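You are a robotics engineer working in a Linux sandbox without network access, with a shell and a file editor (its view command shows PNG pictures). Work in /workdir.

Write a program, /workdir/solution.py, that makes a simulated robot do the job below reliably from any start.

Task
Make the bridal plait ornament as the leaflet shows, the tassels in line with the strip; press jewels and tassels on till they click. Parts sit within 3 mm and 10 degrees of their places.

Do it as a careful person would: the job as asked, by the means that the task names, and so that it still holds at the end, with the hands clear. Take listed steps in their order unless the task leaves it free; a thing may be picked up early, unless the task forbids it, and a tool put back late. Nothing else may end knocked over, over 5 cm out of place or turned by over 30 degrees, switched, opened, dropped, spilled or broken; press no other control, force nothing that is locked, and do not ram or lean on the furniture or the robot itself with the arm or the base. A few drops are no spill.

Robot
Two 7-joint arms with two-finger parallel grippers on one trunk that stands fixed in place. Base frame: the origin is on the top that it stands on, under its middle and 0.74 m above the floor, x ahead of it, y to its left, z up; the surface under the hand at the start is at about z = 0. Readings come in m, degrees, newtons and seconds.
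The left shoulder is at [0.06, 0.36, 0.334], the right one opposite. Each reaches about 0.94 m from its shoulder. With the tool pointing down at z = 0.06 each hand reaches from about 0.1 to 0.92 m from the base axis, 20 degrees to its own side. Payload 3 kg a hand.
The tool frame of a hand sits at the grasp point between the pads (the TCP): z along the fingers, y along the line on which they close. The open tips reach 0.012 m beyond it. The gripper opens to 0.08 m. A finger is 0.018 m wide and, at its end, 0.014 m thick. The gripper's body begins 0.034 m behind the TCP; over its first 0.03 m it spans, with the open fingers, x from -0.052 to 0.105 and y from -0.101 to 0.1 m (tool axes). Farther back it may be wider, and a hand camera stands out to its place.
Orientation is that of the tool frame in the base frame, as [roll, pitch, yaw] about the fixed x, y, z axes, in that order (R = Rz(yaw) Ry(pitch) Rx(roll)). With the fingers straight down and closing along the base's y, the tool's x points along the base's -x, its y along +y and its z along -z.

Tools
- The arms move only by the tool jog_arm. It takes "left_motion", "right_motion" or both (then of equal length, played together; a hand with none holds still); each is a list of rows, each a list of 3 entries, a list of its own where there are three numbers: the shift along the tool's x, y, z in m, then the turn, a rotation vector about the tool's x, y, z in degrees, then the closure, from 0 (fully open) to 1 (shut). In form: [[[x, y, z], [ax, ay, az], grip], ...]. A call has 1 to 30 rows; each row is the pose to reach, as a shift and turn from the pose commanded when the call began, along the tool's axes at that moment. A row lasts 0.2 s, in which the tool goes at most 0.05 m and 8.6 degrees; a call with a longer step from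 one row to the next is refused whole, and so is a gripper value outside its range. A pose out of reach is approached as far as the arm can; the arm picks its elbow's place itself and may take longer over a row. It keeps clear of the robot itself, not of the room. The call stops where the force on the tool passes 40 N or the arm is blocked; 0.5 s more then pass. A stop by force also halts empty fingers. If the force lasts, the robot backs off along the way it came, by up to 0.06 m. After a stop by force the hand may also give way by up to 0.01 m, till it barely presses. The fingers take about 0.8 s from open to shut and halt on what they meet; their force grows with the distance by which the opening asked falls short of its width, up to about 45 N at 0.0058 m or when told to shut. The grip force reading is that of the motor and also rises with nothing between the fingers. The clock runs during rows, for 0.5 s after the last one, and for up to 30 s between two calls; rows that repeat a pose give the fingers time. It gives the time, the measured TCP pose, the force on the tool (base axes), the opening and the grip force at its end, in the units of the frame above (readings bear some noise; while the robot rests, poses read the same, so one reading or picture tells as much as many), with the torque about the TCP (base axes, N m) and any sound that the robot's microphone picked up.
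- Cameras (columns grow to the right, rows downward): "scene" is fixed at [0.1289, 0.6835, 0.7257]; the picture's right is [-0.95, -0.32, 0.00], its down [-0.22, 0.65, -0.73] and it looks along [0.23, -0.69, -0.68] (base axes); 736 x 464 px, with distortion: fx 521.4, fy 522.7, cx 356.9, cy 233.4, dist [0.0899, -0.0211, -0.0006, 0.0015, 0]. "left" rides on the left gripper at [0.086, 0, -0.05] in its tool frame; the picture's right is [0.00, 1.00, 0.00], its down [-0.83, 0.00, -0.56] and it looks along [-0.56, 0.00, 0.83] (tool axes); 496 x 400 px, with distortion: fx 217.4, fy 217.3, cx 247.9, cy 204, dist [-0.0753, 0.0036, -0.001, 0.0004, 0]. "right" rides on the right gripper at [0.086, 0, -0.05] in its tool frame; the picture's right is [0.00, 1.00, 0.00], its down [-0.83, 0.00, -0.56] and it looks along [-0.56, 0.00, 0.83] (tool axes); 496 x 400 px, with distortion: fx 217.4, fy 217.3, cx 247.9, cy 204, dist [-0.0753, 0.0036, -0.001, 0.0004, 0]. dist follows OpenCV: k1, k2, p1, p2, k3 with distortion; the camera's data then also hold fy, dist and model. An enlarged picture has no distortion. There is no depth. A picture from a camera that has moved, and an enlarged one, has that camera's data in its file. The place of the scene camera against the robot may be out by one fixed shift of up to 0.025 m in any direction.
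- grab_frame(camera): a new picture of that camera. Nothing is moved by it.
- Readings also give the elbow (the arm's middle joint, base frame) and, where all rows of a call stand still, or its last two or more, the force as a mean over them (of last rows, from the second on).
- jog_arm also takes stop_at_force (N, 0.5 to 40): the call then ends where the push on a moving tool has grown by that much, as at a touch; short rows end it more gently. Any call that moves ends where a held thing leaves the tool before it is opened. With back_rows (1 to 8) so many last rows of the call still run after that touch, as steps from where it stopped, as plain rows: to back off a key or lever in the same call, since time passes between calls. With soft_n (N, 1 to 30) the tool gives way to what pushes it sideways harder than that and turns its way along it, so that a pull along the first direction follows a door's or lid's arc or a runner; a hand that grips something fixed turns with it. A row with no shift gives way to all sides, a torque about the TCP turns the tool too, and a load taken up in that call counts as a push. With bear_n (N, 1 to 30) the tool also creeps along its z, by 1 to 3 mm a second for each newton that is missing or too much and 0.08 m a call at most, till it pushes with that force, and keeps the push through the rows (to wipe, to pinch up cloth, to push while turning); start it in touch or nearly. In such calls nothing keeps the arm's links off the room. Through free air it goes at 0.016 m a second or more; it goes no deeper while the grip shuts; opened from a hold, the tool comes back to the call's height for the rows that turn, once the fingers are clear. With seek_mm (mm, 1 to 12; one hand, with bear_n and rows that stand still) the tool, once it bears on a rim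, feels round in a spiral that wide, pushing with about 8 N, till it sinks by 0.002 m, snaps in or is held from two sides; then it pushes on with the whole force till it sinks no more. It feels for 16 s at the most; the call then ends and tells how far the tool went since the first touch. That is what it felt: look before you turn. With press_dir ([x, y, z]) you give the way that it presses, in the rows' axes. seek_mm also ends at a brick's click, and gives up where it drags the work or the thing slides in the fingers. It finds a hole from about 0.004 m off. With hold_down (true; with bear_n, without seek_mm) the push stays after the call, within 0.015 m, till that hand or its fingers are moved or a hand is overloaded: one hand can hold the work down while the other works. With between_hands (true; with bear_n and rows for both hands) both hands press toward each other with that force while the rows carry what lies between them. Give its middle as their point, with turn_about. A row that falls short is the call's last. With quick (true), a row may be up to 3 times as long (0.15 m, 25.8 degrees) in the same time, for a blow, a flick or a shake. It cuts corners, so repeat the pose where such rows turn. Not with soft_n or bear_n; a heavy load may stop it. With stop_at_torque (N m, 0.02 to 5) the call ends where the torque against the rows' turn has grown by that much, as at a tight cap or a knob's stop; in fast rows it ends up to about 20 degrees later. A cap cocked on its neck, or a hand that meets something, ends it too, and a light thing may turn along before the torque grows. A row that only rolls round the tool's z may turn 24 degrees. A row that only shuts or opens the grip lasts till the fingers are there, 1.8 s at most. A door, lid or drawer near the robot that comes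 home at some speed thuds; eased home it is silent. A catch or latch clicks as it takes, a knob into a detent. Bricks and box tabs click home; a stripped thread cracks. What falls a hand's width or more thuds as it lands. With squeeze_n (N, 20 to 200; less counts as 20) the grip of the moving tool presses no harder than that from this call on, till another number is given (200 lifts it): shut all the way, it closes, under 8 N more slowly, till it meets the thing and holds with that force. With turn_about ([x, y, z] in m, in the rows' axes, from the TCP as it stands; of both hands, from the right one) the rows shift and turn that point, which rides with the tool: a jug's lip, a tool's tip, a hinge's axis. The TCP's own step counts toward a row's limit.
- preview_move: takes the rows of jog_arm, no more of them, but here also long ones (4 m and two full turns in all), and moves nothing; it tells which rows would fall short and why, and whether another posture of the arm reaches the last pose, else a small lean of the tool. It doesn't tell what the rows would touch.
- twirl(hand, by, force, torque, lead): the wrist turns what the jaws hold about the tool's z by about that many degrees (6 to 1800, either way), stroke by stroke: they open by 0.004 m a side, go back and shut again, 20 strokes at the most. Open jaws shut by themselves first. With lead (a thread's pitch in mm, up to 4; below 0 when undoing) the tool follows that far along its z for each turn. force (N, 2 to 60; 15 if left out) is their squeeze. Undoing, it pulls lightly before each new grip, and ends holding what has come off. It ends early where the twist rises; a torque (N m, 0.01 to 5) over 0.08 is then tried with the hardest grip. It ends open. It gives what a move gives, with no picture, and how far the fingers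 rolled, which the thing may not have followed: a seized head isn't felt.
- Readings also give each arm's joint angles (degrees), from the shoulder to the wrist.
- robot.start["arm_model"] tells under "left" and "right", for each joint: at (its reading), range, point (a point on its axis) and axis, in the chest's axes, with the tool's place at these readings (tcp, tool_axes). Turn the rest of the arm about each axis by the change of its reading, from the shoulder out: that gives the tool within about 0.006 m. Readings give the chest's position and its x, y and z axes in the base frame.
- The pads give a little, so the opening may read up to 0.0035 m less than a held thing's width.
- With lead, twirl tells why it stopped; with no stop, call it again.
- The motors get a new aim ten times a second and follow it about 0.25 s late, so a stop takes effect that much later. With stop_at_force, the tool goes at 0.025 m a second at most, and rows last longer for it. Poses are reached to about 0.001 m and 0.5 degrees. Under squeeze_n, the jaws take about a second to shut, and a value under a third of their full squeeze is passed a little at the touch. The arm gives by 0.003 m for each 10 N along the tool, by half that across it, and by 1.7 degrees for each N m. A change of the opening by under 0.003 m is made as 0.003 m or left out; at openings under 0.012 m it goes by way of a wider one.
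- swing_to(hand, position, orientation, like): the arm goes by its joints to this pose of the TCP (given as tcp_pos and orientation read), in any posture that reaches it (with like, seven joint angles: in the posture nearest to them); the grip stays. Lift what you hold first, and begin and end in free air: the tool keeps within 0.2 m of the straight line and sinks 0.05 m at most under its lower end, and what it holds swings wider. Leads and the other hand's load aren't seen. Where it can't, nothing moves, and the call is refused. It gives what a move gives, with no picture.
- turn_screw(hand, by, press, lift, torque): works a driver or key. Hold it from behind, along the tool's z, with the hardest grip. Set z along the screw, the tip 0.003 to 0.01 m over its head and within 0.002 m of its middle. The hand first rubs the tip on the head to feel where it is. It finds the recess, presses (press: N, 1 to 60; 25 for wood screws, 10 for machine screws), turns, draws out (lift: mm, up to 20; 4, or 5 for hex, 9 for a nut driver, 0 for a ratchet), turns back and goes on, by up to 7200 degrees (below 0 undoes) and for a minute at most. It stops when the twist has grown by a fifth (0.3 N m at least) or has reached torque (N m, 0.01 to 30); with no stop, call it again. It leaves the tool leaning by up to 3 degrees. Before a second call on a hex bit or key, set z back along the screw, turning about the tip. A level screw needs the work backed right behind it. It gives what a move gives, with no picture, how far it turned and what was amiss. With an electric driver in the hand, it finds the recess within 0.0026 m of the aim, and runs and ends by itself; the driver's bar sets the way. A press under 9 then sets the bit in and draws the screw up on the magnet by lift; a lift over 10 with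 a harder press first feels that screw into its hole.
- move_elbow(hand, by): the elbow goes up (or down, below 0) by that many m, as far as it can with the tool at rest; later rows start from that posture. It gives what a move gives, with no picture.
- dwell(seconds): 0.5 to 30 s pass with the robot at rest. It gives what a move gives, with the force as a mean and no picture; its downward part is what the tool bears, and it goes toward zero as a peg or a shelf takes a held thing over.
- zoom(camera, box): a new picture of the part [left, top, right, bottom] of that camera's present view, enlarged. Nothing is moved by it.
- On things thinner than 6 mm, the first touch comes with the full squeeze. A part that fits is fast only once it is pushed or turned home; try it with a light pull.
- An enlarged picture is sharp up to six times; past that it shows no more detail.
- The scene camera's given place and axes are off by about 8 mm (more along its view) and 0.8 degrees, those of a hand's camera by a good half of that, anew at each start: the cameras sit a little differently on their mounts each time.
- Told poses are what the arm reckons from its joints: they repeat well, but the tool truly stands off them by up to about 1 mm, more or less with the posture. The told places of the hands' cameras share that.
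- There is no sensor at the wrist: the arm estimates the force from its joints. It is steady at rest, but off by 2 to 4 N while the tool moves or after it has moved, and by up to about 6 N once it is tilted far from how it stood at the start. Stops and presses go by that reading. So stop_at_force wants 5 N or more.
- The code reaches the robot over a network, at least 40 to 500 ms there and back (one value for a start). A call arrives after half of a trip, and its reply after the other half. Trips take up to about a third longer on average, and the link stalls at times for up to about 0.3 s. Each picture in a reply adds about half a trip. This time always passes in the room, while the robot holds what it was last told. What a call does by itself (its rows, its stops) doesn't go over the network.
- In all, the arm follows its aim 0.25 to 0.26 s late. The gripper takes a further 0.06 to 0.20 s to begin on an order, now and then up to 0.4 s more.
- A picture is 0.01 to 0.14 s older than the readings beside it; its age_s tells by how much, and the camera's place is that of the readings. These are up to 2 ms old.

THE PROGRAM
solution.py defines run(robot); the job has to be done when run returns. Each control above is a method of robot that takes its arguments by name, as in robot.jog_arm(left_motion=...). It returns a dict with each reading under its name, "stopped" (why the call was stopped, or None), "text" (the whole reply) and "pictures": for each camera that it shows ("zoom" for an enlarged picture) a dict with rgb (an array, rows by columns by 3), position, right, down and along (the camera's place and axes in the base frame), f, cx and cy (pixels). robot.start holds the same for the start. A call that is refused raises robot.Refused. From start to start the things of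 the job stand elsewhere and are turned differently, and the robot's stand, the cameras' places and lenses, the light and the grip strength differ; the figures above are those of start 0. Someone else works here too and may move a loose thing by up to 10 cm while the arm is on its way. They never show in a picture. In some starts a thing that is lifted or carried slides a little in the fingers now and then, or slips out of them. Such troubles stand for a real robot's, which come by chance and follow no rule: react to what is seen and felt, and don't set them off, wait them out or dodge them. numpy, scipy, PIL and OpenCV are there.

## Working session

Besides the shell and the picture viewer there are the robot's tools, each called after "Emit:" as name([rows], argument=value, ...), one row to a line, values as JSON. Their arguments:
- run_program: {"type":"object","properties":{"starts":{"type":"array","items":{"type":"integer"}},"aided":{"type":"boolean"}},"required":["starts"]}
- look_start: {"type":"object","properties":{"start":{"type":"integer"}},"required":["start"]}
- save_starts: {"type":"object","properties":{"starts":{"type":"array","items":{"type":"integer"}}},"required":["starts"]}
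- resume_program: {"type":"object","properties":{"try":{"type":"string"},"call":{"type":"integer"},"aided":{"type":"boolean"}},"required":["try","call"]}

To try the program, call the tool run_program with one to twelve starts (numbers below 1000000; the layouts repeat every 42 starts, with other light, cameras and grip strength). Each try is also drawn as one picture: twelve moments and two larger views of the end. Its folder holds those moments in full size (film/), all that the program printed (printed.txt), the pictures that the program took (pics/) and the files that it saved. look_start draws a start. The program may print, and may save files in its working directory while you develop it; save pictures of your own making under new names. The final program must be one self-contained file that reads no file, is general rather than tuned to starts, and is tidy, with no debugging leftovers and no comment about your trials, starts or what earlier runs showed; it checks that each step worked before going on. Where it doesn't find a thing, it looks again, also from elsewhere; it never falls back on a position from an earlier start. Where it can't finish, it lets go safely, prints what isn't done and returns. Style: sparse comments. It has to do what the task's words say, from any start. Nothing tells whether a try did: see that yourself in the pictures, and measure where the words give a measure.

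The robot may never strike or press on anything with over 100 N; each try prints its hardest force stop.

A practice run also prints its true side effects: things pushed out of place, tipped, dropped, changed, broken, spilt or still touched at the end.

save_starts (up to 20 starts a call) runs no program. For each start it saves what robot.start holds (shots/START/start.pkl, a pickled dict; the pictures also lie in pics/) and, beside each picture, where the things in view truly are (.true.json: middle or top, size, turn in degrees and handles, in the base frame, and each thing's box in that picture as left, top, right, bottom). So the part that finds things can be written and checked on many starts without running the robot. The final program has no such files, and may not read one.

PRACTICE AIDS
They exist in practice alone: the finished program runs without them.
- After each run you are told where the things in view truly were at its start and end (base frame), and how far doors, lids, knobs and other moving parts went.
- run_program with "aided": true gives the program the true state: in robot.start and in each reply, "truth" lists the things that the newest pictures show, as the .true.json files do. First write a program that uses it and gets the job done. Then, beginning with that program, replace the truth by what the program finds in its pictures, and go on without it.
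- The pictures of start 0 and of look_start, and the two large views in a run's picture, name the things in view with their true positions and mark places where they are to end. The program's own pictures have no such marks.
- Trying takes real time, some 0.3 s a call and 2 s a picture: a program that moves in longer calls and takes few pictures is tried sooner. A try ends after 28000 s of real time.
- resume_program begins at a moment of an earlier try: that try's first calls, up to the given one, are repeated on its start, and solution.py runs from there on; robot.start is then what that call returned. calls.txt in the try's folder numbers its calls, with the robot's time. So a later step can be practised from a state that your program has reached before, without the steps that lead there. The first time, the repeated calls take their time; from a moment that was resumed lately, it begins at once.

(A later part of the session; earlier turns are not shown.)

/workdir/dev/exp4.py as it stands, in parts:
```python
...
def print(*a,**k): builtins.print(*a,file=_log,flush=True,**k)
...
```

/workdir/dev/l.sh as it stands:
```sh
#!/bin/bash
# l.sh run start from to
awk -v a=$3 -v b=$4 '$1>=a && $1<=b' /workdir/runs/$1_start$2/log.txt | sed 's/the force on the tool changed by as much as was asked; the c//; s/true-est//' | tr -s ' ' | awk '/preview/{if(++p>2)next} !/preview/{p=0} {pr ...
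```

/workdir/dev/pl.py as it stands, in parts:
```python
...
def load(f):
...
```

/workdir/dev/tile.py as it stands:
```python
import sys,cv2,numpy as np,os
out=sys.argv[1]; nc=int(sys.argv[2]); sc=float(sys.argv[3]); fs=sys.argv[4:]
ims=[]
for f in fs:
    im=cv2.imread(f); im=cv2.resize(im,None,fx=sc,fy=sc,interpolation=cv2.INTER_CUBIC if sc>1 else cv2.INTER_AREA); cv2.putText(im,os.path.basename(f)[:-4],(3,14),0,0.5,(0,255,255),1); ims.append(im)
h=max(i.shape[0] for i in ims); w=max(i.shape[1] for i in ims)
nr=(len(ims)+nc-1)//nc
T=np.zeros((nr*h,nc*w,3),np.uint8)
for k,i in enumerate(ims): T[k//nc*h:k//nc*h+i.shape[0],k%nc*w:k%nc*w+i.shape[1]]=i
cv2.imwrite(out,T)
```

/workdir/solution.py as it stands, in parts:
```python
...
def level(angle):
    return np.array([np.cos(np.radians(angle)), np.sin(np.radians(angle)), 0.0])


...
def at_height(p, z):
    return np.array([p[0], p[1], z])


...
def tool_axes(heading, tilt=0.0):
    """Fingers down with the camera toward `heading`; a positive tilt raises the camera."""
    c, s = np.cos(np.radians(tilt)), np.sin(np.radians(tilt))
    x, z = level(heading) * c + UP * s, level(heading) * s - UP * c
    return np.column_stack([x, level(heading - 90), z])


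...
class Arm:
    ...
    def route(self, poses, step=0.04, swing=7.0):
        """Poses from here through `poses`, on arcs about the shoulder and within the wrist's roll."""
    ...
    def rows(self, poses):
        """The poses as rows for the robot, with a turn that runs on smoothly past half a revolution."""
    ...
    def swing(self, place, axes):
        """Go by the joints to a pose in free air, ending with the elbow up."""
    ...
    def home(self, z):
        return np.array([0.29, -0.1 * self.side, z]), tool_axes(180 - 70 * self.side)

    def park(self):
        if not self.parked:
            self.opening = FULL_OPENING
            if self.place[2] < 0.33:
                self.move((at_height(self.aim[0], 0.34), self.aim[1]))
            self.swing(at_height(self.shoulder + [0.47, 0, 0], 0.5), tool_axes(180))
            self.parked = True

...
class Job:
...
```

Emit:
run_program(starts=[13,58,17,65,27,40], aided=true)

```text
start 13: the program ran to its end; ended at 381 s after 301 calls; force stops 0; side effects: none; picture: runs/032_start13/film.png
truly, at the start (base frame, m): large bud wreath middle [0.448, -0.013, 0.028], turned -90.0 degrees; large bud wreath middle [0.448, 0.242, 0.028], turned -59.0 degrees; medium bud wreath middle [0.448, -0.183, 0.028], turned -28.0 degrees; medium bud wreath middle [0.448, 0.157, 0.028], turned 3.0 degrees; small bud wreath middle [0.448, -0.098, 0.028], turned 34.0 degrees; small bud wreath middle [0.448, 0.072, 0.028], turned 65.0 degrees; jewel middle [0.184, -0.238, 0.007], turned 166.0 degrees; jewel middle [0.2, 0.279, 0.007], turned 67.0 degrees; jewel middle [0.184, -0.324, 0.007], turned -15.0 degrees; jewel middle [0.283, 0.001, 0.019], turned 171.0 degrees; jewel middle [0.34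, -0.354, 0.019], turned -135.0 degrees; jewel middle [0.264, -0.261, 0.019], turned -150.0 degrees; tassel middle [0.346, 0.17, 0.022], turned 172.0 degrees; tassel middle [0.314, 0.267, 0.022], turned 51.0 degrees; tassel middle [0.18, 0.182, 0.01], turned -63.0 degrees; plait ornament leaflet middle [0.621, -0.044, 0.133], turned -89.0 degrees
truly, at the end (base frame, m): large bud wreath middle [0.353, -0.249, 0.025], turned -149.0 degrees; large bud wreath middle [0.353, -0.185, 0.025], turned -102.0 degrees; medium bud wreath middle [0.352, -0.125, 0.025], turned 18.0 degrees; medium bud wreath middle [0.353, -0.07, 0.025], turned -11.0 degrees; small bud wreath middle [0.352, -0.019, 0.025], turned 64.0 degrees; small bud wreath middle [0.352, 0.027, 0.025], turned -56.0 degrees; jewel middle [0.184, -0.238, 0.007], turned 166.0 degrees; jewel middle [0.2, 0.279, 0.007], turned 67.0 degrees; jewel middle [0.184, -0.324, 0.007], turned -15.0 degrees; jewel middle [0.352, 0.027, 0.038], turned 170.0 degrees; jewel middle [0.34, -0.354, 0.019], turned -135.0 degrees; jewel middle [0.264, -0.261, 0.019], turned -150.0 degrees; tassel middle [0.346, 0.17, 0.022], turned 172.0 degrees; tassel middle [0.314, 0.267, 0.022], turned 51.0 degrees; tassel middle [0.18, 0.182, 0.01], turned -63.0 degrees
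Not done: red jewel on stud 2, green jewel on stud 3, red jewel on stud 4, green jewel on stud 5, red jewel on stud 6, tassel 1, tassel 2, tassel 3

start 58: the program ran to its end; ended at 2291 s after 2281 calls; force stops 0; side effects: none; picture: runs/032_start58/film.png
truly, at the start (base frame, m): large bud wreath middle [0.398, 0.037, 0.028], turned -90.0 degrees; large bud wreath middle [0.398, 0.292, 0.028], turned -59.0 degrees; medium bud wreath middle [0.398, -0.133, 0.028], turned -28.0 degrees; medium bud wreath middle [0.398, 0.207, 0.028], turned 3.0 degrees; small bud wreath middle [0.398, -0.048, 0.028], turned 34.0 degrees; small bud wreath middle [0.398, 0.122, 0.028], turned 65.0 degrees; jewel middle [0.238, 0.231, 0.019], turned 152.0 degrees; jewel middle [0.128, -0.089, 0.007], turned -75.0 degrees; jewel middle [0.232, -0.287, 0.019], turned 124.0 degrees; jewel middle [0.151, 0.048, 0.007], turned 144.0 degrees; jewel middle [0.119, -0.255, 0.007], turned 56.0 degrees; jewel middle [0.177, -0.353, 0.01], turned 132.0 degrees; tassel middle [0.306, 0.226, 0.022], turned -30.0 degrees; tassel middle [0.13, -0.039, 0.01], turned 17.0 degrees; tassel middle [0.184, 0.324, 0.022], turned 123.0 degrees; silk kerchief middle [0.313, 0.509, 0.026], its own corners [[0.205, 0.49, 0.064], [0.225, 0.605, 0.0], [0.453, 0.471, 0.001], [0.363, 0.385, 0.036]], 27% lying open
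truly, at the end (base frame, m): large bud wreath middle [0.304, -0.198, 0.025], turned -120.0 degrees; large bud wreath middle [0.305, -0.134, 0.025], turned -104.0 degrees; medium bud wreath middle [0.305, -0.075, 0.025], turned 32.0 degrees; medium bud wreath middle [0.305, -0.02, 0.025], turned -12.0 degrees; small bud wreath middle [0.305, 0.031, 0.025], turned 4.0 degrees; small bud wreath middle [0.305, 0.077, 0.025], turned 80.0 degrees; jewel middle [0.305, 0.031, 0.038], turned 137.0 degrees; jewel middle [0.305, -0.019, 0.038], turned -75.0 degrees; jewel middle [0.305, -0.074, 0.038], turned 64.0 degrees; jewel middle [0.305, 0.077, 0.038], turned 84.0 degrees; jewel middle [0.305, -0.198, 0.038], turned 90.0 degrees; jewel middle [0.177, -0.353, 0.01], turned 132.0 degrees; tassel middle [0.305, 0.177, 0.031], turned -90.0 degrees; tassel middle [0.279, 0.147, 0.031], turned -90.0 degrees; tassel middle [0.332, 0.147, 0.031], turned -91.0 degrees
Not done: green jewel on stud 5

start 17: the program ran to its end; ended at 826 s after 550 calls; force stops 0; side effects: none; picture: runs/032_start17/film.png
truly, at the start (base frame, m): large bud wreath middle [0.448, 0.087, 0.028], turned -90.0 degrees; large bud wreath middle [0.448, 0.342, 0.028], turned -59.0 degrees; medium bud wreath middle [0.448, -0.083, 0.028], turned -28.0 degrees; medium bud wreath middle [0.448, 0.257, 0.028], turned 3.0 degrees; small bud wreath middle [0.448, 0.002, 0.028], turned 34.0 degrees; small bud wreath middle [0.448, 0.172, 0.028], turned 65.0 degrees; jewel middle [0.186, -0.248, 0.007], turned -70.0 degrees; jewel middle [0.17, -0.051, 0.007], turned -46.0 degrees; jewel middle [0.229, 0.059, 0.019], turned -140.0 degrees; jewel middle [0.207, -0.124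, 0.01], turned -89.0 degrees; jewel middle [0.446, -0.163, 0.019], turned 6.0 degrees; jewel middle [0.201, 0.104, 0.007], turned 36.0 degrees; tassel middle [0.162, 0.27, 0.01], turned 132.0 degrees; tassel middle [0.246, 0.382, 0.022], turned 70.0 degrees; tassel middle [0.268, 0.132, 0.022], turned -94.0 degrees; plait ornament leaflet middle [0.607, 0.093, 0.133], turned -92.0 degrees
truly, at the end (base frame, m): large bud wreath middle [0.353, -0.15, 0.025], turned -151.0 degrees; large bud wreath middle [0.353, -0.086, 0.025], turned -119.0 degrees; medium bud wreath middle [0.352, -0.026, 0.025], turned 17.0 degrees; medium bud wreath middle [0.353, 0.029, 0.025], turned 47.0 degrees; small bud wreath middle [0.352, 0.08, 0.025], turned 92.0 degrees; small bud wreath middle [0.352, 0.125, 0.025], turned 109.0 degrees; jewel middle [0.352, -0.15, 0.038], turned -147.0 degrees; jewel middle [0.352, 0.029, 0.038], turned -16.0 degrees; jewel middle [0.352, 0.079, 0.038], turned -155.0 degrees; jewel middle [0.352, -0.086, 0.038], turned -135.0 degrees; jewel middle [0.352, -0.026, 0.038], turned 6.0 degrees; jewel middle [0.352, 0.125, 0.038], turned -25.0 degrees; tassel middle [0.327, 0.195, 0.031], turned -91.0 degrees; tassel middle [0.378, 0.195, 0.031], turned -90.0 degrees; tassel middle [0.352, 0.225, 0.031], turned -89.0 degrees
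The ornament is complete.

start 65: the program ran to its end; ended at 950 s after 679 calls; force stops 0; side effects: none; picture: runs/032_start65/film.png
truly, at the start (base frame, m): large bud wreath middle [0.448, -0.063, 0.028], turned -90.0 degrees; large bud wreath middle [0.448, 0.192, 0.028], turned -59.0 degrees; medium bud wreath middle [0.448, -0.233, 0.028], turned -28.0 degrees; medium bud wreath middle [0.448, 0.107, 0.028], turned 3.0 degrees; small bud wreath middle [0.448, -0.148, 0.028], turned 34.0 degrees; small bud wreath middle [0.448, 0.022, 0.028], turned 65.0 degrees; jewel middle [0.25, -0.126, 0.019], turned 61.0 degrees; jewel middle [0.168, -0.348, 0.007], turned 108.0 degrees; jewel middle [0.29, -0.178, 0.019], turned 76.0 degrees; jewel middle [0.43, -0.363, 0.019], turned -59.0 degrees; jewel middle [0.189, -0.125, 0.007], turned 36.0 degrees; jewel middle [0.182, -0.061, 0.007], turned 143.0 degrees; tassel middle [0.185, 0.19, 0.01], turned -45.0 degrees; tassel middle [0.188, 0.045, 0.01], turned 25.0 degrees; tassel middle [0.342, 0.119, 0.022], turned 165.0 degrees; plait ornament leaflet middle [0.614, -0.103, 0.133], turned -86.0 degrees
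truly, at the end (base frame, m): large bud wreath middle [0.355, -0.297, 0.025], turned -179.0 degrees; large bud wreath middle [0.354, -0.234, 0.025], turned -103.0 degrees; medium bud wreath middle [0.354, -0.174, 0.025], turned 1.0 degrees; medium bud wreath middle [0.353, -0.118, 0.025], turned -13.0 degrees; small bud wreath middle [0.353, -0.068, 0.025], turned 64.0 degrees; small bud wreath middle [0.353, -0.022, 0.025], turned 109.0 degrees; jewel middle [0.354, -0.297, 0.038], turned -58.0 degrees; jewel middle [0.168, -0.348, 0.007], turned 108.0 degrees; jewel middle [0.353, -0.068, 0.038], turned 92.0 degrees; jewel middle [0.352, -0.022, 0.038], turned -14.0 degrees; jewel middle [0.354, -0.174, 0.038], turned 65.0 degrees; jewel middle [0.353, -0.119, 0.038], turned 98.0 degrees; tassel middle [0.378, 0.047, 0.031], turned -91.0 degrees; tassel middle [0.326, 0.047, 0.031], turned -89.0 degrees; tassel middle [0.352, 0.077, 0.031], turned -89.0 degrees
Not done: green jewel on stud 5

start 27: the program ran to its end; ended at 756 s after 494 calls; force stops 0; side effects: none; picture: runs/032_start27/film.png
truly, at the start (base frame, m): large bud wreath middle [0.448, -0.113, 0.028], turned -90.0 degrees; large bud wreath middle [0.448, 0.142, 0.028], turned -59.0 degrees; medium bud wreath middle [0.448, -0.283, 0.028], turned -28.0 degrees; medium bud wreath middle [0.448, 0.057, 0.028], turned 3.0 degrees; small bud wreath middle [0.448, -0.198, 0.028], turned 34.0 degrees; small bud wreath middle [0.448, -0.028, 0.028], turned 65.0 degrees; jewel middle [0.429, -0.359, 0.019], turned -140.0 degrees; jewel middle [0.376, 0.11, 0.019], turned -77.0 degrees; jewel middle [0.176, -0.415, 0.007], turned 140.0 degrees; jewel middle [0.178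, -0.184, 0.007], turned -62.0 degrees; jewel middle [0.246, -0.074, 0.019], turned 15.0 degrees; jewel middle [0.256, -0.214, 0.019], turned -152.0 degrees; tassel middle [0.253, 0.189, 0.022], turned -23.0 degrees; tassel middle [0.323, 0.152, 0.022], turned -100.0 degrees; tassel middle [0.171, 0.103, 0.01], turned -103.0 degrees; plait ornament leaflet middle [0.621, -0.13, 0.133], turned -87.0 degrees
truly, at the end (base frame, m): large bud wreath middle [0.352, -0.345, 0.025], turned 164.0 degrees; large bud wreath middle [0.352, -0.28, 0.025], turned -115.0 degrees; medium bud wreath middle [0.352, -0.221, 0.025], turned -73.0 degrees; medium bud wreath middle [0.353, -0.167, 0.025], turned -42.0 degrees; small bud wreath middle [0.352, -0.116, 0.025], turned 64.0 degrees; small bud wreath middle [0.352, -0.069, 0.025], turned 95.0 degrees; jewel middle [0.352, -0.116, 0.038], turned -140.0 degrees; jewel middle [0.352, -0.281, 0.038], turned -122.0 degrees; jewel middle [0.352, -0.221, 0.038], turned -121.0 degrees; jewel middle [0.352, -0.166, 0.038], turned -48.0 degrees; jewel middle [0.352, -0.345, 0.038], turned -15.0 degrees; jewel middle [0.352, -0.07, 0.038], turned -93.0 degrees; tassel middle [0.378, 0.0, 0.031], turned -90.0 degrees; tassel middle [0.352, 0.03, 0.031], turned -91.0 degrees; tassel middle [0.326, 0.0, 0.031], turned -90.0 degrees
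The ornament is complete.

start 40: the program ran to its end; ended at 913 s after 544 calls; force stops 0; side effects: none; picture: runs/032_start40/film.png
truly, at the start (base frame, m): large bud wreath middle [0.448, 0.037, 0.028], turned -90.0 degrees; large bud wreath middle [0.448, 0.292, 0.028], turned -59.0 degrees; medium bud wreath middle [0.448, -0.133, 0.028], turned -28.0 degrees; medium bud wreath middle [0.448, 0.207, 0.028], turned 3.0 degrees; small bud wreath middle [0.448, -0.048, 0.028], turned 34.0 degrees; small bud wreath middle [0.448, 0.122, 0.028], turned 65.0 degrees; jewel middle [0.242, -0.039, 0.019], turned 33.0 degrees; jewel middle [0.309, -0.273, 0.019], turned 139.0 degrees; jewel middle [0.179, -0.122, 0.007], turned 108.0 degrees; jewel middle [0.422, -0.227, 0.019], turned -116.0 degrees; jewel middle [0.192, -0.183, 0.007], turned 160.0 degrees; tassel middle [0.209, 0.073, 0.01], turned -76.0 degrees; tassel middle [0.339, 0.327, 0.022], turned -79.0 degrees; tassel middle [0.188, 0.356, 0.01], turned -130.0 degrees; plait ornament leaflet middle [0.613, 0.003, 0.133], turned -92.0 degrees; silk kerchief middle [0.363, 0.509, 0.026], its own corners [[0.255, 0.49, 0.064], [0.275, 0.605, 0.0], [0.503, 0.471, 0.001], [0.413, 0.385, 0.036]], 27% lying open
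truly, at the end (base frame, m): large bud wreath middle [0.353, -0.196, 0.025], turned -120.0 degrees; large bud wreath middle [0.353, -0.132, 0.025], turned -104.0 degrees; medium bud wreath middle [0.353, -0.072, 0.025], turned 17.0 degrees; medium bud wreath middle [0.353, -0.018, 0.025], turned -13.0 degrees; small bud wreath middle [0.352, 0.032, 0.025], turned 80.0 degrees; small bud wreath middle [0.352, 0.078, 0.025], turned 109.0 degrees; jewel middle [0.353, 0.033, 0.038], turned 47.0 degrees; jewel middle [0.353, -0.018, 0.038], turned 154.0 degrees; jewel middle [0.353, -0.073, 0.038], turned 123.0 degrees; jewel middle [0.353, 0.079, 0.038], turned -116.0 degrees; jewel middle [0.353, -0.196, 0.038], turned -155.0 degrees; jewel middle [0.353, -0.132, 0.038], turned 59.0 degrees; tassel middle [0.352, 0.178, 0.031], turned -88.0 degrees; tassel middle [0.326, 0.148, 0.031], turned -89.0 degrees; tassel middle [0.378, 0.148, 0.031], turned -89.0 degrees
The ornament is complete.
```

```bash
cd /workdir; python dev/sum.py 032 300
```

```text
##### 032_start13 301  381 END real 409 cpu 39 MB 488 ['red jewel on stud 2', 'green jewel on stud 3', 'red jewel on stud 4', 'green jewel on stud 5', 'red jewel on stud 6', 'tassel 1', 'tassel 2', 'tassel 3']
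  green jewel 1 | stops=3
  red jewel 2 | 271:Mishap stopped in row 25 (right hand): the arm was blocked (hand on so; 280:Mishap stopped in row 25 (right hand): the arm was blocked; the comman; 288:Mishap stopped in row 25 (right hand): the arm was blocked; the comman
##### 032_start17 550  826 END real 932 cpu 60 MB 488 []
  green jewel 1 | stops=3
  red jewel 4 | stops=3
  green jewel 5 | 351:relay(w20 t30>-33); stops=3
  red jewel 6 | stops=3
  tassel 1 | stops=3
  tassel 2 | 444:relay(w20 t-15>-15); 451:Mishap stopped in row 2 (right hand): the arm was blocked (arm near th; 471:relay(w68.5 t-15>-15); stops=3
  tassel 3 | 517:relay(w68.5 t-15>-15)
##### 032_start27 494  756 END real 839 cpu 53 MB 488 []
  red jewel 4 | 338:relay(w20 t52>52); previews=12
  tassel 3 | stops=3
##### 032_start40 544  912 END real 992 cpu 65 MB 489 []
  green jewel 3 | stops=3
  tassel 2 | 401:Lost the tassel is not where it was; 412:Lost the tassel is not where it was; 426:Lost the tassel is not where it was; 437:Lost the tassel is not where it was
  tassel 3 | 481:relay(w68.5 t-30>-25); 509:Setback the tassel has shifted in the fingers; fits=2; previews=5
##### 032_start58 2281 2291 END real 2615 cpu 269 MB 488 ['green jewel on stud 5']
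  red jewel 4 | 324:LOC[-2.1, -1.0, -0.2] 0/0; 327:LOC[-2.2, -0.9, -0.2] 0/0
  green jewel 5 | 359:LOC[-0.9, 0.0, -2.1] 94/90; 382:LOC[-2.8, -1.3, -0.2] 91/90; 433:LOC[-2.1, -1.5, 1.7] 92/90; 449:Hemmed no way to take the jewel; 461:relay(w20 t52>52); 501:LOC[-2.4, -1.4, 0.2] 93/90; 550:LOC[-2.0, -1.2, 2.5] 93/90; 573:Hemmed no way to take the jewel; 600:LOC[-2.7, -1.3, 0.1] 92/90; 634:LOC[-0
  red jewel 6 | 2154:LOC[-2.3, -0.8, -0.2] 0/0; 2157:LOC[-2.1, -0.7, -0.2] 0/0
  tassel 1 | 2181:LOC[25.8, -7.8, 15.3] 84/1; 2184:Lost the tassel is not where it was
  tassel 3 | 2247:relay(w20 t-33>-33)
##### 032_start65 679  950 END real 1068 cpu 119 MB 488 ['green jewel on stud 5']
  red jewel 2 | stops=3
  green jewel 3 | 301:Setback the left arm fell short; 320:Hemmed no way to take the jewel; 329:Hemmed no way to take the jewel; 339:Hemmed no way to take the jewel; previews=22
  red jewel 4 | stops=3
  green jewel 5 | 390:Hemmed no way to take the jewel; 400:Hemmed no way to take the jewel; 410:Hemmed no way to take the jewel; 420:Hemmed no way to take the jewel; 430:Hemmed no way to take the jewel; 440:Hemmed no way to take the jewel; 450:Hemmed no way to take the jewel; 460:Hemmed no way to take the jewel; 470:
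  red jewel 6 | stops=3
```

```bash
cd /workdir && dev/l.sh 032 13 262 301 | cut -c1-175; echo; dev/l.sh 032 17 440 453 | cut -c1-175; echo;  dev/l.sh 032 65 292 330 | cut -c1-150
```

```text
263 307 == red jewel on stud 2 (real 348 cpu 28)
271 325 stop the arm was blocked (hand on something outside); the command [ 360.1 -413.3 87.4] [-0.2, -2.5, -1.3]
271 325 SETBACK Mishap stopped in row 25 (right hand): the arm was blocked (hand on something outside); the commanded pose is now the | [-1.2 8.2 10. ] tilt 0 yaw -135.0
278 332 stock jN(184,-325)1.00 jN(185,-238)1.00 tN(178,184)1.00 jg(263,-262)0.99 tN(345,170)0.98 tN(315,270)0.97 jr(341,-362)0.92 jg(198,280)0.65
280 340 stop the arm was blocked; the commanded pose is now the measured [ 359.2 -416.2 89.7] [-0.5, -2.3, -1.4]
280 340 SETBACK Mishap stopped in row 25 (right hand): the arm was blocked; the commanded pose is now the measured one | [-1.2 8.2 10. ] tilt 0 yaw -135.0
286 346 stock jN(184,-325)1.00 jN(185,-238)1.00 tN(178,184)1.00 jg(263,-262)0.99 tN(345,170)0.98 tN(315,270)0.97 jr(341,-362)0.92 jg(198,280)0.65
288 356 stop the arm was blocked; the commanded pose is now the measured [ 358.1 -417.1 89.3] [-0.9, -1.7, -1.6]
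288 356 SETBACK Mishap stopped in row 25 (right hand): the arm was blocked; the commanded pose is now the measured one | [-1.2 8.2 10. ] tilt 0 yaw -135.0
294 361 stock jN(184,-325)1.00 jN(185,-238)1.00 tN(178,184)1.00 jg(263,-262)0.99 tN(345,170)0.98 tN(315,270)0.97 jr(341,-362)0.92 jg(198,280)0.65
296 371 stop the arm was blocked (hand on something outside); the command [ 358.2 -417.9 88.8] [-0.2, -1.8, -1.0]
301 381 END real 409 cpu 39 MB 488 ['red jewel on stud 2', 'green jewel on stud 3', 'red jewel on stud 4', 'green jewel on stud 5', 'red jewel on stud 6', 'tassel 1', 'tassel 

440 631 loc r None [143.9 289.7 0. ] lean 0 yaw -48 | [-0.4 0.7 -0.6] tilt 1 yaw 132.0
444 642 loc r None [144.1 289.8 0. ] lean 0 yaw -48 | [-0.5 0.7 -0.6] tilt 1 yaw 132.0
444 642 take 7.7 w20 [173.3 257.2 16.8] h312 t-15 -> RELAY [141.9 135.9 17.3] h240 t-15
448 651 width 19.4 held [-38. -0. 27.1] pitch -14.8 yaw 0 j[ 55. 36. 23. 116. -1. 23. -58.]
451 656 stop the arm was blocked (arm near the robot's body); the command [141.7 136.9 40.8] [1.2, -0.1, 1.4]
451 656 SETBACK Mishap stopped in row 2 (right hand): the arm was blocked (arm near the robot's body); the commanded pose is now the | [ -0.5 0.9 -56.2] tilt 1 yaw 132.0

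292 439 slide(tool) [ 0.9 0.3 -0.4] tilt 0/0 yaw 91.0
293 443 stop [352. -70.5 46.6] [1.7, -0.9, 0.4]
294 446 stop [352. -70.8 46.1] [-0.1, 1.0, 3.4]
295 451 heard snap
295 451 stop [352.2 -70.8 44.5] [0.1, -0.3, 0.9]
295 451 release [352.2 -70.8 44.5] h90 t-0 j[ 51. 27. 4. 132. -6. 21. -30.]
297 454 == green jewel on stud 3 (real 476 cpu 29)
301 463 SETBACK Setback the left arm fell short | [-0.9 1. -2. ] tilt 0 yaw 108.0
302 463 preview row 4 (row 4: the arm would meet the robot's body; short by 0.004 m and 0.0 degrees; no clear posture reaches the last pose from here)
303 463 preview row 6 (row 6: the arm would meet the robot's body; short by 0.004 m and 0.0 degrees; no clear posture reaches the last pose from here)
318 472 loc l green [ 167.5 -348. 0. ] lean 0 yaw 18 | [ 0.5 0. -0.2] tilt 0 yaw 108.0
319 472 preview row 2, 12, 13, 14, 15 (row 2: the arm is stretched; short by 0.007 m and 0.0 degrees; no clear posture reaches the last pose from here
320 472 preview row 12, 13, 14, 15 (row 12: the arm would meet the robot's body; short by 0.005 m and 0.0 degrees; no clear posture reaches the last p
320 472 SETBACK Hemmed no way to take the jewel | [ 0.5 0. -0.2] tilt 0 yaw 108.0
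325 479 loc l green [ 167.3 -348.2 0. ] lean 0 yaw -12 | [ 0.7 0.2 -0.2] tilt 0 yaw 108.0
326 479 preview row 8, 9, 10, 11 (row 8: the arm would meet the robot's body; short by 0.004 m and 0.0 degrees; no clear posture reaches the last pose
327 479 preview row 12, 13, 14, 15 (row 12: the arm would meet the robot's body; short by 0.004 m and 0.0 degrees; no clear posture reaches the last p
329 479 SETBACK Hemmed no way to take the jewel | [ 0.7 0.2 -0.2] tilt 0 yaw 108.0
```

```bash
cd /workdir && dev/l.sh 032 58 352 450 | cut -c1-135; grep cal runs/032_start58/log.txt; python dev/pl.py 032_start58/dump449 032_start65/dump320 032_start13/dump271; python dev/tile.py dev/t.png 2 1 runs/032_start13/film/1*.png; ls runs/032_start13/film
```

```text
352 420 preview row 9 (row 9: the arm would meet the robot's body; short by 0.009 m and 0.0 degrees; no clear posture reaches the last 
353 420 preview row 12 (row 12: the arm would meet the robot's body; short by 0.009 m and 0.0 degrees; no clear posture reaches the las
359 427 loc r None [ 172.6 -357.8 12.5] lean 94 yaw -60 | [-0.9 0. -2.1] tilt 90 yaw 132.0
360 427 preview row 3, 4, 5, 6 (row 3: the arm would meet the robot's body; short by 0.005 m and 13.0 degrees; no clear posture reaches
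361 427 preview row 5, 6, 7, 8 (row 5: the arm would meet the robot's body; short by 0.007 m and 0.0 degrees; no clear posture reaches 
382 449 loc l None [ 174.5 -356.5 10.3] lean 91 yaw -52 | [-2.8 -1.3 -0.2] tilt 90 yaw 132.0
383 449 preview row 2, 3, 4, 5 (row 2: the arm would meet the robot's body; short by 0.001 m and 6.0 degrees; no clear posture reaches 
384 449 preview row 4, 5, 6, 7 (row 4: the arm would meet the robot's body; short by 0.006 m and 0.0 degrees; no clear posture reaches 
410 474 loc r None [ 172.1 -357.6 12.1] lean 96 yaw -67 | [-0.4 -0.2 -1.3] tilt 90 yaw 132.0
411 474 preview row 3, 4, 5, 6 (row 3: the arm would meet the robot's body; short by 0.003 m and 9.0 degrees; no clear posture reaches 
412 474 preview row 5, 6, 7, 8 (row 5: the arm would meet the robot's body; short by 0.006 m and 0.0 degrees; no clear posture reaches 
433 496 loc l None [ 173.8 -356.3 8.5] lean 92 yaw -53 | [-2.1 -1.5 1.7] tilt 90 yaw 132.0
434 496 preview row 2, 3, 4, 5 (row 2: the arm would meet the robot's body; short by 0.001 m and 5.0 degrees; no clear posture reaches 
435 496 preview row 4, 5, 6, 7 (row 4: the arm would meet the robot's body; short by 0.005 m and 0.0 degrees; no clear posture reaches 
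449 496 SETBACK Hemmed no way to take the jewel | [-2.1 -1.5 1.7] tilt 90 yaw 132.0
 53   39 cal left [-4.2 -3.3 -2.4 -0.6  0.1 -0.4] [303.9 -39.1   0. ] 90.28
 92   80 cal right [-0.3  2.1 -5.   0.2 -0.2  0. ] [302.9 -40.1   0. ] 90.07
jewel [ 179.14 -351.53    8.33] lean 92 axis 42
  17.7 left w20 [-1. 28. 11.] [ 199. -372.   16.] h212 t46 -> False [ 373. -278.   29.] h180 t-33 1.0s
  17.5 left w20 [-3. 28.  9.] [ 197. -373.   16.] h212 t52 -> False [ 373. -278.   28.] h180 t-25 1.0s
  18.1 left w20 [ -1. -28.  10.] [ 198. -373.   17.] h32 t-30 -> False [227. -78.  28.] h30 t52 1.0s
jewel [ 167.54 -348.02    7.2 ] lean 0 axis 0
  18.4 left w20 [-4. 27. 15.] [ 187. -326.   17.] h340 t-30 -> False [ 280. -298.   31.] h0 t-25 0.8s
jewel [ 341.18 -362.23    9.  ] lean 0 axis 0
  10.6 right w20 [-7. -0. 14.] [ 341. -367.   23.] h90 t42 -> False [ 274. -152.   33.] h150 t42 0.7s
  11.1 right w20 [-8. -0. 14.] [ 341. -370.   22.] h90 t58 -> False [ 440. -308.   33.] h90 t58 0.7s
  11.0 right w20 [-7. -0. 13.] [ 341. -368.   21.] h90 t52 -> False [ 440. -256.   32.] h90 t52 0.7s
  15.4 right w20 [-10.  -0.  15.] [ 341. -360.   25.] h270 t42 -> False [ 439. -248.   36.] h300 t42 1.1s
00_0s.png
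01_23s.png
02_47s.png
03_74s.png
04_91s.png
05_118s.png
06_140s.png
07_175s.png
08_206s.png
09_261s.png
10_310s.png
11_381s.png
```

```bash
cd /workdir && cat > dev/exp6.py <<'E'

def run(robot):
    import re,pickle
    job=Job(robot); L,R=job.arms; R.park(); res=[]
    for arm,other,s in ((L,R,1),(R,L,-1)):
        other.park(); base=other.shoulder; arm.swing(*arm.home(0.34))
        for az in (10*s,45*s):
          for tilt in (52,42,-15,-30):
            for dh in range(-60,61,10):
                ax=tool_axes(180+az+dh if tilt>0 else az+dh,tilt)
                pre=arm.route([(at_height(base+.22*level(az),0.02),ax)],0.2,50)
                rs=np.linspace(.22,.08,15)
                t=robot.preview_move(**arm.rows(pre+[(at_height(base+r*level(az),0.02),ax) for r in rs]))['text']
                m=re.search(r'row (\d+): (.*?); short by ([\d.]+) m',t)
                i=int(m.group(1))-1-len(pre)
                res.append((arm.name,az,tilt,dh,rs[i]+float(m.group(3)) if i>=0 and 'body' in m[2] else np.nan,base,ax))
    pickle.dump(res,open('res.pkl','wb'))
E
cat src/*.py dev/exp6.py > solution.py; python dev/tile.py dev/t.png 1 1 runs/032_start13/film/11*.png
```

```text
(no output)
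```

Emit:
run_program(starts=[65], aided=true)

```text
start 65: the program ran to its end; ended at 82 s after 213 calls; force stops 0; side effects: none; picture: runs/033_start65/film.png
truly, at the start (base frame, m): large bud wreath middle [0.448, -0.063, 0.028], turned -90.0 degrees; large bud wreath middle [0.448, 0.192, 0.028], turned -59.0 degrees; medium bud wreath middle [0.448, -0.233, 0.028], turned -28.0 degrees; medium bud wreath middle [0.448, 0.107, 0.028], turned 3.0 degrees; small bud wreath middle [0.448, -0.148, 0.028], turned 34.0 degrees; small bud wreath middle [0.448, 0.022, 0.028], turned 65.0 degrees; jewel middle [0.25, -0.126, 0.019], turned 61.0 degrees; jewel middle [0.168, -0.348, 0.007], turned 108.0 degrees; jewel middle [0.29, -0.178, 0.019], turned 76.0 degrees; jewel middle [0.43, -0.363, 0.019], turned -59.0 degrees; jewel middle [0.189, -0.125, 0.007], turned 36.0 degrees; jewel middle [0.182, -0.061, 0.007], turned 143.0 degrees; tassel middle [0.185, 0.19, 0.01], turned -45.0 degrees; tassel middle [0.188, 0.045, 0.01], turned 25.0 degrees; tassel middle [0.342, 0.119, 0.022], turned 165.0 degrees; plait ornament leaflet middle [0.614, -0.103, 0.133], turned -86.0 degrees
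truly, at the end (base frame, m): large bud wreath middle [0.448, -0.063, 0.028], turned -90.0 degrees; large bud wreath middle [0.448, 0.192, 0.028], turned -59.0 degrees; medium bud wreath middle [0.448, -0.233, 0.028], turned -28.0 degrees; medium bud wreath middle [0.448, 0.107, 0.028], turned 3.0 degrees; small bud wreath middle [0.448, -0.148, 0.028], turned 34.0 degrees; small bud wreath middle [0.448, 0.022, 0.028], turned 65.0 degrees; jewel middle [0.182, -0.061, 0.007], turned 143.0 degrees; tassel middle [0.185, 0.19, 0.01], turned -45.0 degrees; tassel middle [0.188, 0.045, 0.01], turned 25.0 degrees; tassel middle [0.342, 0.119, 0.022], turned 165.0 degrees; plait board middle [0.353, -0.078, 0.013], turned -90.0 degrees; plait strip middle [0.353, -0.14, 0.025], turned -90.0 degrees; silk kerchief middle [0.363, 0.409, 0.026], its own corners [[0.255, 0.39, 0.064], [0.275, 0.505, 0.0], [0.503, 0.371, 0.001], [0.413, 0.285, 0.036]], 27% lying open
```

```bash
cd /workdir && python - <<'E'
import pickle,numpy as np
r=pickle.load(open('runs/033_start65/res.pkl','rb'))
for i in range(0,len(r),13): print(r[i][:3],' '.join(f"{x[4]*1000:4.0f}" for x in r[i:i+13]))
print(r[0][5],r[-1][5])
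for s in (0,1,23): print(pickle.load(open(f'shots/{s}/start.pkl','rb'))['arm_model']['right']['point'][:2])
E
grep -m3 -A0 'preview row 3, 4, 5, 6' runs/032_start58/log.txt | head -1
```

```text
('left', 10, 52)  nan  nan  nan  nan  nan  124  122  125  125  126  129  139  155
('left', 10, 42)  nan  nan  nan  nan  142  141  141  142  142  140  137  141  161
('left', 10, -15)  176  156  142  144  144  142  141  144  144  144  146  164  180
('left', 10, -30)  nan  nan  130  130  129  126  125  128  129  130  134  151  169
('left', 45, 52)  150  139  129  128  128  126  125  126  128  129  129  140  153
('left', 45, 42)  159  141  140  144  145  144  142  144  145  144  140  142  160
('left', 45, -15)  180  162  144  146  146  145  144  145  146  146  145  164  181
('left', 45, -30)  169  149  134  132  131  129  128  129  131  132  135  151  169
('right', -10, 52)  156  140  130  128  128  126  124  125  nan  nan  nan  nan  nan
('right', -10, 42)  162  142  139  142  144  144  142  142  144  nan  nan  nan  nan
('right', -10, -15)  181  165  146  145  145  145  142  144  145  145  144  159  177
('right', -10, -30)  170  153  135  131  130  129  126  128  130  131  131  nan  nan
('right', -45, 52)  154  140  130  129  129  128  126  128  129  129  130  140  152
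('right', -45, 42)  160  142  141  144  145  145  144  145  145  144  141  142  160
('right', -45, -15)  181  164  145  146  148  146  144  146  148  146  145  164  181
('right', -45, -30)  169  150  135  132  132  130  128  130  132  133  135  150  170
[ 0.06   -0.36    0.3339] [0.06   0.36   0.3339]
[[0.06, -0.36, 0.0], [0.06, -0.36, 0.0]]
[[0.06, -0.36, 0.0], [0.06, -0.36, 0.0]]
[[0.06, -0.36, 0.0], [0.06, -0.36, 0.0]]
389  449     preview row 3, 4, 5, 6, 7, 8, 9, 10 (row 3: the arm is stretched; short by 0.001 m and 39.0 degrees; no clear posture reaches the last pose from here;
```

```bash
cd /workdir && cat > dev/exp6.py <<'E'

def run(robot):
    import re,pickle
    job=Job(robot); L,R=job.arms; R.park(); out=open('log.txt','w')
    base=R.shoulder
    for arm in (L,R):
        if arm is R: L.park()
        arm.swing(*arm.home(0.34))
        for az,tilt,dh in ((-5,52,37),(15,-30,-35),(-2,-30,34),(10,52,0),(10,42,40),(15,0,0)):
            if arm is R and tilt<=0: continue
            o=[]
            for z in (.015,.025,.035,.045,.055,.07,.085,.13):
                ax=tool_axes(180+az+dh if tilt>0 else az+dh,tilt)
                pre=arm.route([(at_height(base+.22*level(az),z),ax)],0.2,50)
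                rs=np.linspace(.22,.08,15)
                t=robot.preview_move(**arm.rows(pre+[(at_height(base+r*level(az),z),ax) for r in rs]))['text']
                m=re.search(r'row (\d+): (.*?); short by ([\d.]+) m',t)
                i=int(m.group(1))-1-len(pre)
                o.append(round((rs[i]+float(m.group(3)))*1000) if i>=0 and 'body' in m[2] else m[2][-9:])
            print(arm.name,az,tilt,dh,*o,file=out,flush=True)
E
cat src/*.py dev/exp6.py > solution.py
```

```text
(no output)
```

Emit:
run_program(starts=[58], aided=true)

```text
start 58: the program ran to its end; ended at 14 s after 77 calls; force stops 0; side effects: none; picture: runs/034_start58/film.png
truly, at the start (base frame, m): large bud wreath middle [0.398, 0.037, 0.028], turned -90.0 degrees; large bud wreath middle [0.398, 0.292, 0.028], turned -59.0 degrees; medium bud wreath middle [0.398, -0.133, 0.028], turned -28.0 degrees; medium bud wreath middle [0.398, 0.207, 0.028], turned 3.0 degrees; small bud wreath middle [0.398, -0.048, 0.028], turned 34.0 degrees; small bud wreath middle [0.398, 0.122, 0.028], turned 65.0 degrees; jewel middle [0.238, 0.231, 0.019], turned 152.0 degrees; jewel middle [0.128, -0.089, 0.007], turned -75.0 degrees; jewel middle [0.232, -0.287, 0.019], turned 124.0 degrees; jewel middle [0.151, 0.048, 0.007], turned 144.0 degrees; jewel middle [0.119, -0.255, 0.007], turned 56.0 degrees; jewel middle [0.177, -0.353, 0.01], turned 132.0 degrees; tassel middle [0.306, 0.226, 0.022], turned -30.0 degrees; tassel middle [0.13, -0.039, 0.01], turned 17.0 degrees; tassel middle [0.184, 0.324, 0.022], turned 123.0 degrees; silk kerchief middle [0.313, 0.509, 0.026], its own corners [[0.205, 0.49, 0.064], [0.225, 0.605, 0.0], [0.453, 0.471, 0.001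], [0.363, 0.385, 0.036]], 27% lying open
truly, at the end (base frame, m): large bud wreath middle [0.398, 0.037, 0.028], turned -90.0 degrees; large bud wreath middle [0.398, 0.292, 0.028], turned -59.0 degrees; medium bud wreath middle [0.398, -0.133, 0.028], turned -28.0 degrees; medium bud wreath middle [0.398, 0.207, 0.028], turned 3.0 degrees; small bud wreath middle [0.398, -0.048, 0.028], turned 34.0 degrees; small bud wreath middle [0.398, 0.122, 0.028], turned 65.0 degrees; jewel middle [0.238, 0.231, 0.019], turned 152.0 degrees; jewel middle [0.128, -0.089, 0.007], turned -75.0 degrees; jewel middle [0.151, 0.048, 0.007], turned 144.0 degrees; jewel middle [0.119, -0.255, 0.007], turned 56.0 degrees; tassel middle [0.306, 0.226, 0.022], turned -30.0 degrees; tassel middle [0.13, -0.039, 0.01], turned 17.0 degrees; tassel middle [0.184, 0.324, 0.022], turned 123.0 degrees; plait board middle [0.303, 0.022, 0.013], turned -90.0 degrees; plait strip middle [0.303, -0.04, 0.025], turned -90.0 degrees; plait ornament leaflet middle [0.57, 0.019, 0.133], turned -90.0 degrees
```

```bash
cd /workdir && cat runs/034_start58/log.txt; awk '$1>=383 && $1<=398' runs/032_start58/log.txt | cut -c10-140
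```

```text
left -5 52 37 126 134 145 145 145 145 145 145
left 15 -30 -35 132 132 136 139 139 139 139 139
left -2 -30 34 131 132 137 141 141 141 141 other arm
left 10 52 0 125 125 125 124 114 114 114 114
left 10 42 40 140 140 146 147 147 147 147 147
left 15 0 0 157 157 157 other arm other arm 160 160 other arm
right -5 52 37 125 131 143 143 142 142 142 143
right 10 52 0 124 124 124 123 112 112 112 112
right 10 42 40 139 139 144 146 shoulder) shoulder) 149 146
    preview row 2, 3, 4, 5 (row 2: the arm would meet the robot's body; short by 0.001 m and 6.0 degrees; no clear posture reaches 
    preview row 4, 5, 6, 7 (row 4: the arm would meet the robot's body; short by 0.006 m and 0.0 degrees; no clear posture reaches 
    preview row 8, 9, 10, 11 (row 8: the arm would meet the robot's body; short by 0.006 m and 0.0 degrees; no clear posture reache
    preview row 2, 3, 4, 5 (row 2: the arm would meet the robot's body; short by 0.001 m and 6.0 degrees; no clear posture reaches 
    preview row 4, 5, 6, 7 (row 4: the arm would meet the robot's body; short by 0.006 m and 0.0 degrees; no clear posture reaches 
    preview row 8, 9, 10, 11 (row 8: the arm would meet the robot's body; short by 0.006 m and 0.0 degrees; no clear posture reache
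    preview row 3, 4, 5, 6, 7, 8, 9, 10 (row 3: the arm is stretched; short by 0.001 m and 39.0 degrees; no clear posture reaches t
    preview row 11, 12, 13, 14 (row 11: the arm would meet the robot's body; short by 0.004 m and 0.0 degrees; no clear posture rea
    preview row 3, 4, 5, 7, 8, 9, 10 (row 3: the arm is stretched; short by 0.002 m and 35.0 degrees; no clear posture reaches the 
    preview row 11, 12, 13, 14 (row 11: the arm would meet the other arm; short by 0.005 m and 0.0 degrees; no clear posture reache
    preview row 2, 3, 4, 5 (row 2: the arm would meet the robot's body; short by 0.001 m and 10.0 degrees; no clear posture reaches
    preview row 4, 5, 6, 7 (row 4: the arm would meet the robot's body; short by 0.008 m and 0.0 degrees; no clear posture reaches 
    preview row 8, 9, 10, 11 (row 8: the arm would meet the robot's body; short by 0.008 m and 0.0 degrees; no clear posture reache
    preview row 2, 3, 4, 5 (row 2: the arm would meet the robot's body; short by 0.001 m and 10.0 degrees; no clear posture reaches
    preview row 4, 5, 6, 7 (row 4: the arm would meet the robot's body; short by 0.008 m and 0.0 degrees; no clear posture reaches 
    preview row 8, 9, 10, 11 (row 8: the arm would meet the robot's body; short by 0.008 m and 0.0 degrees; no clear posture reache
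```

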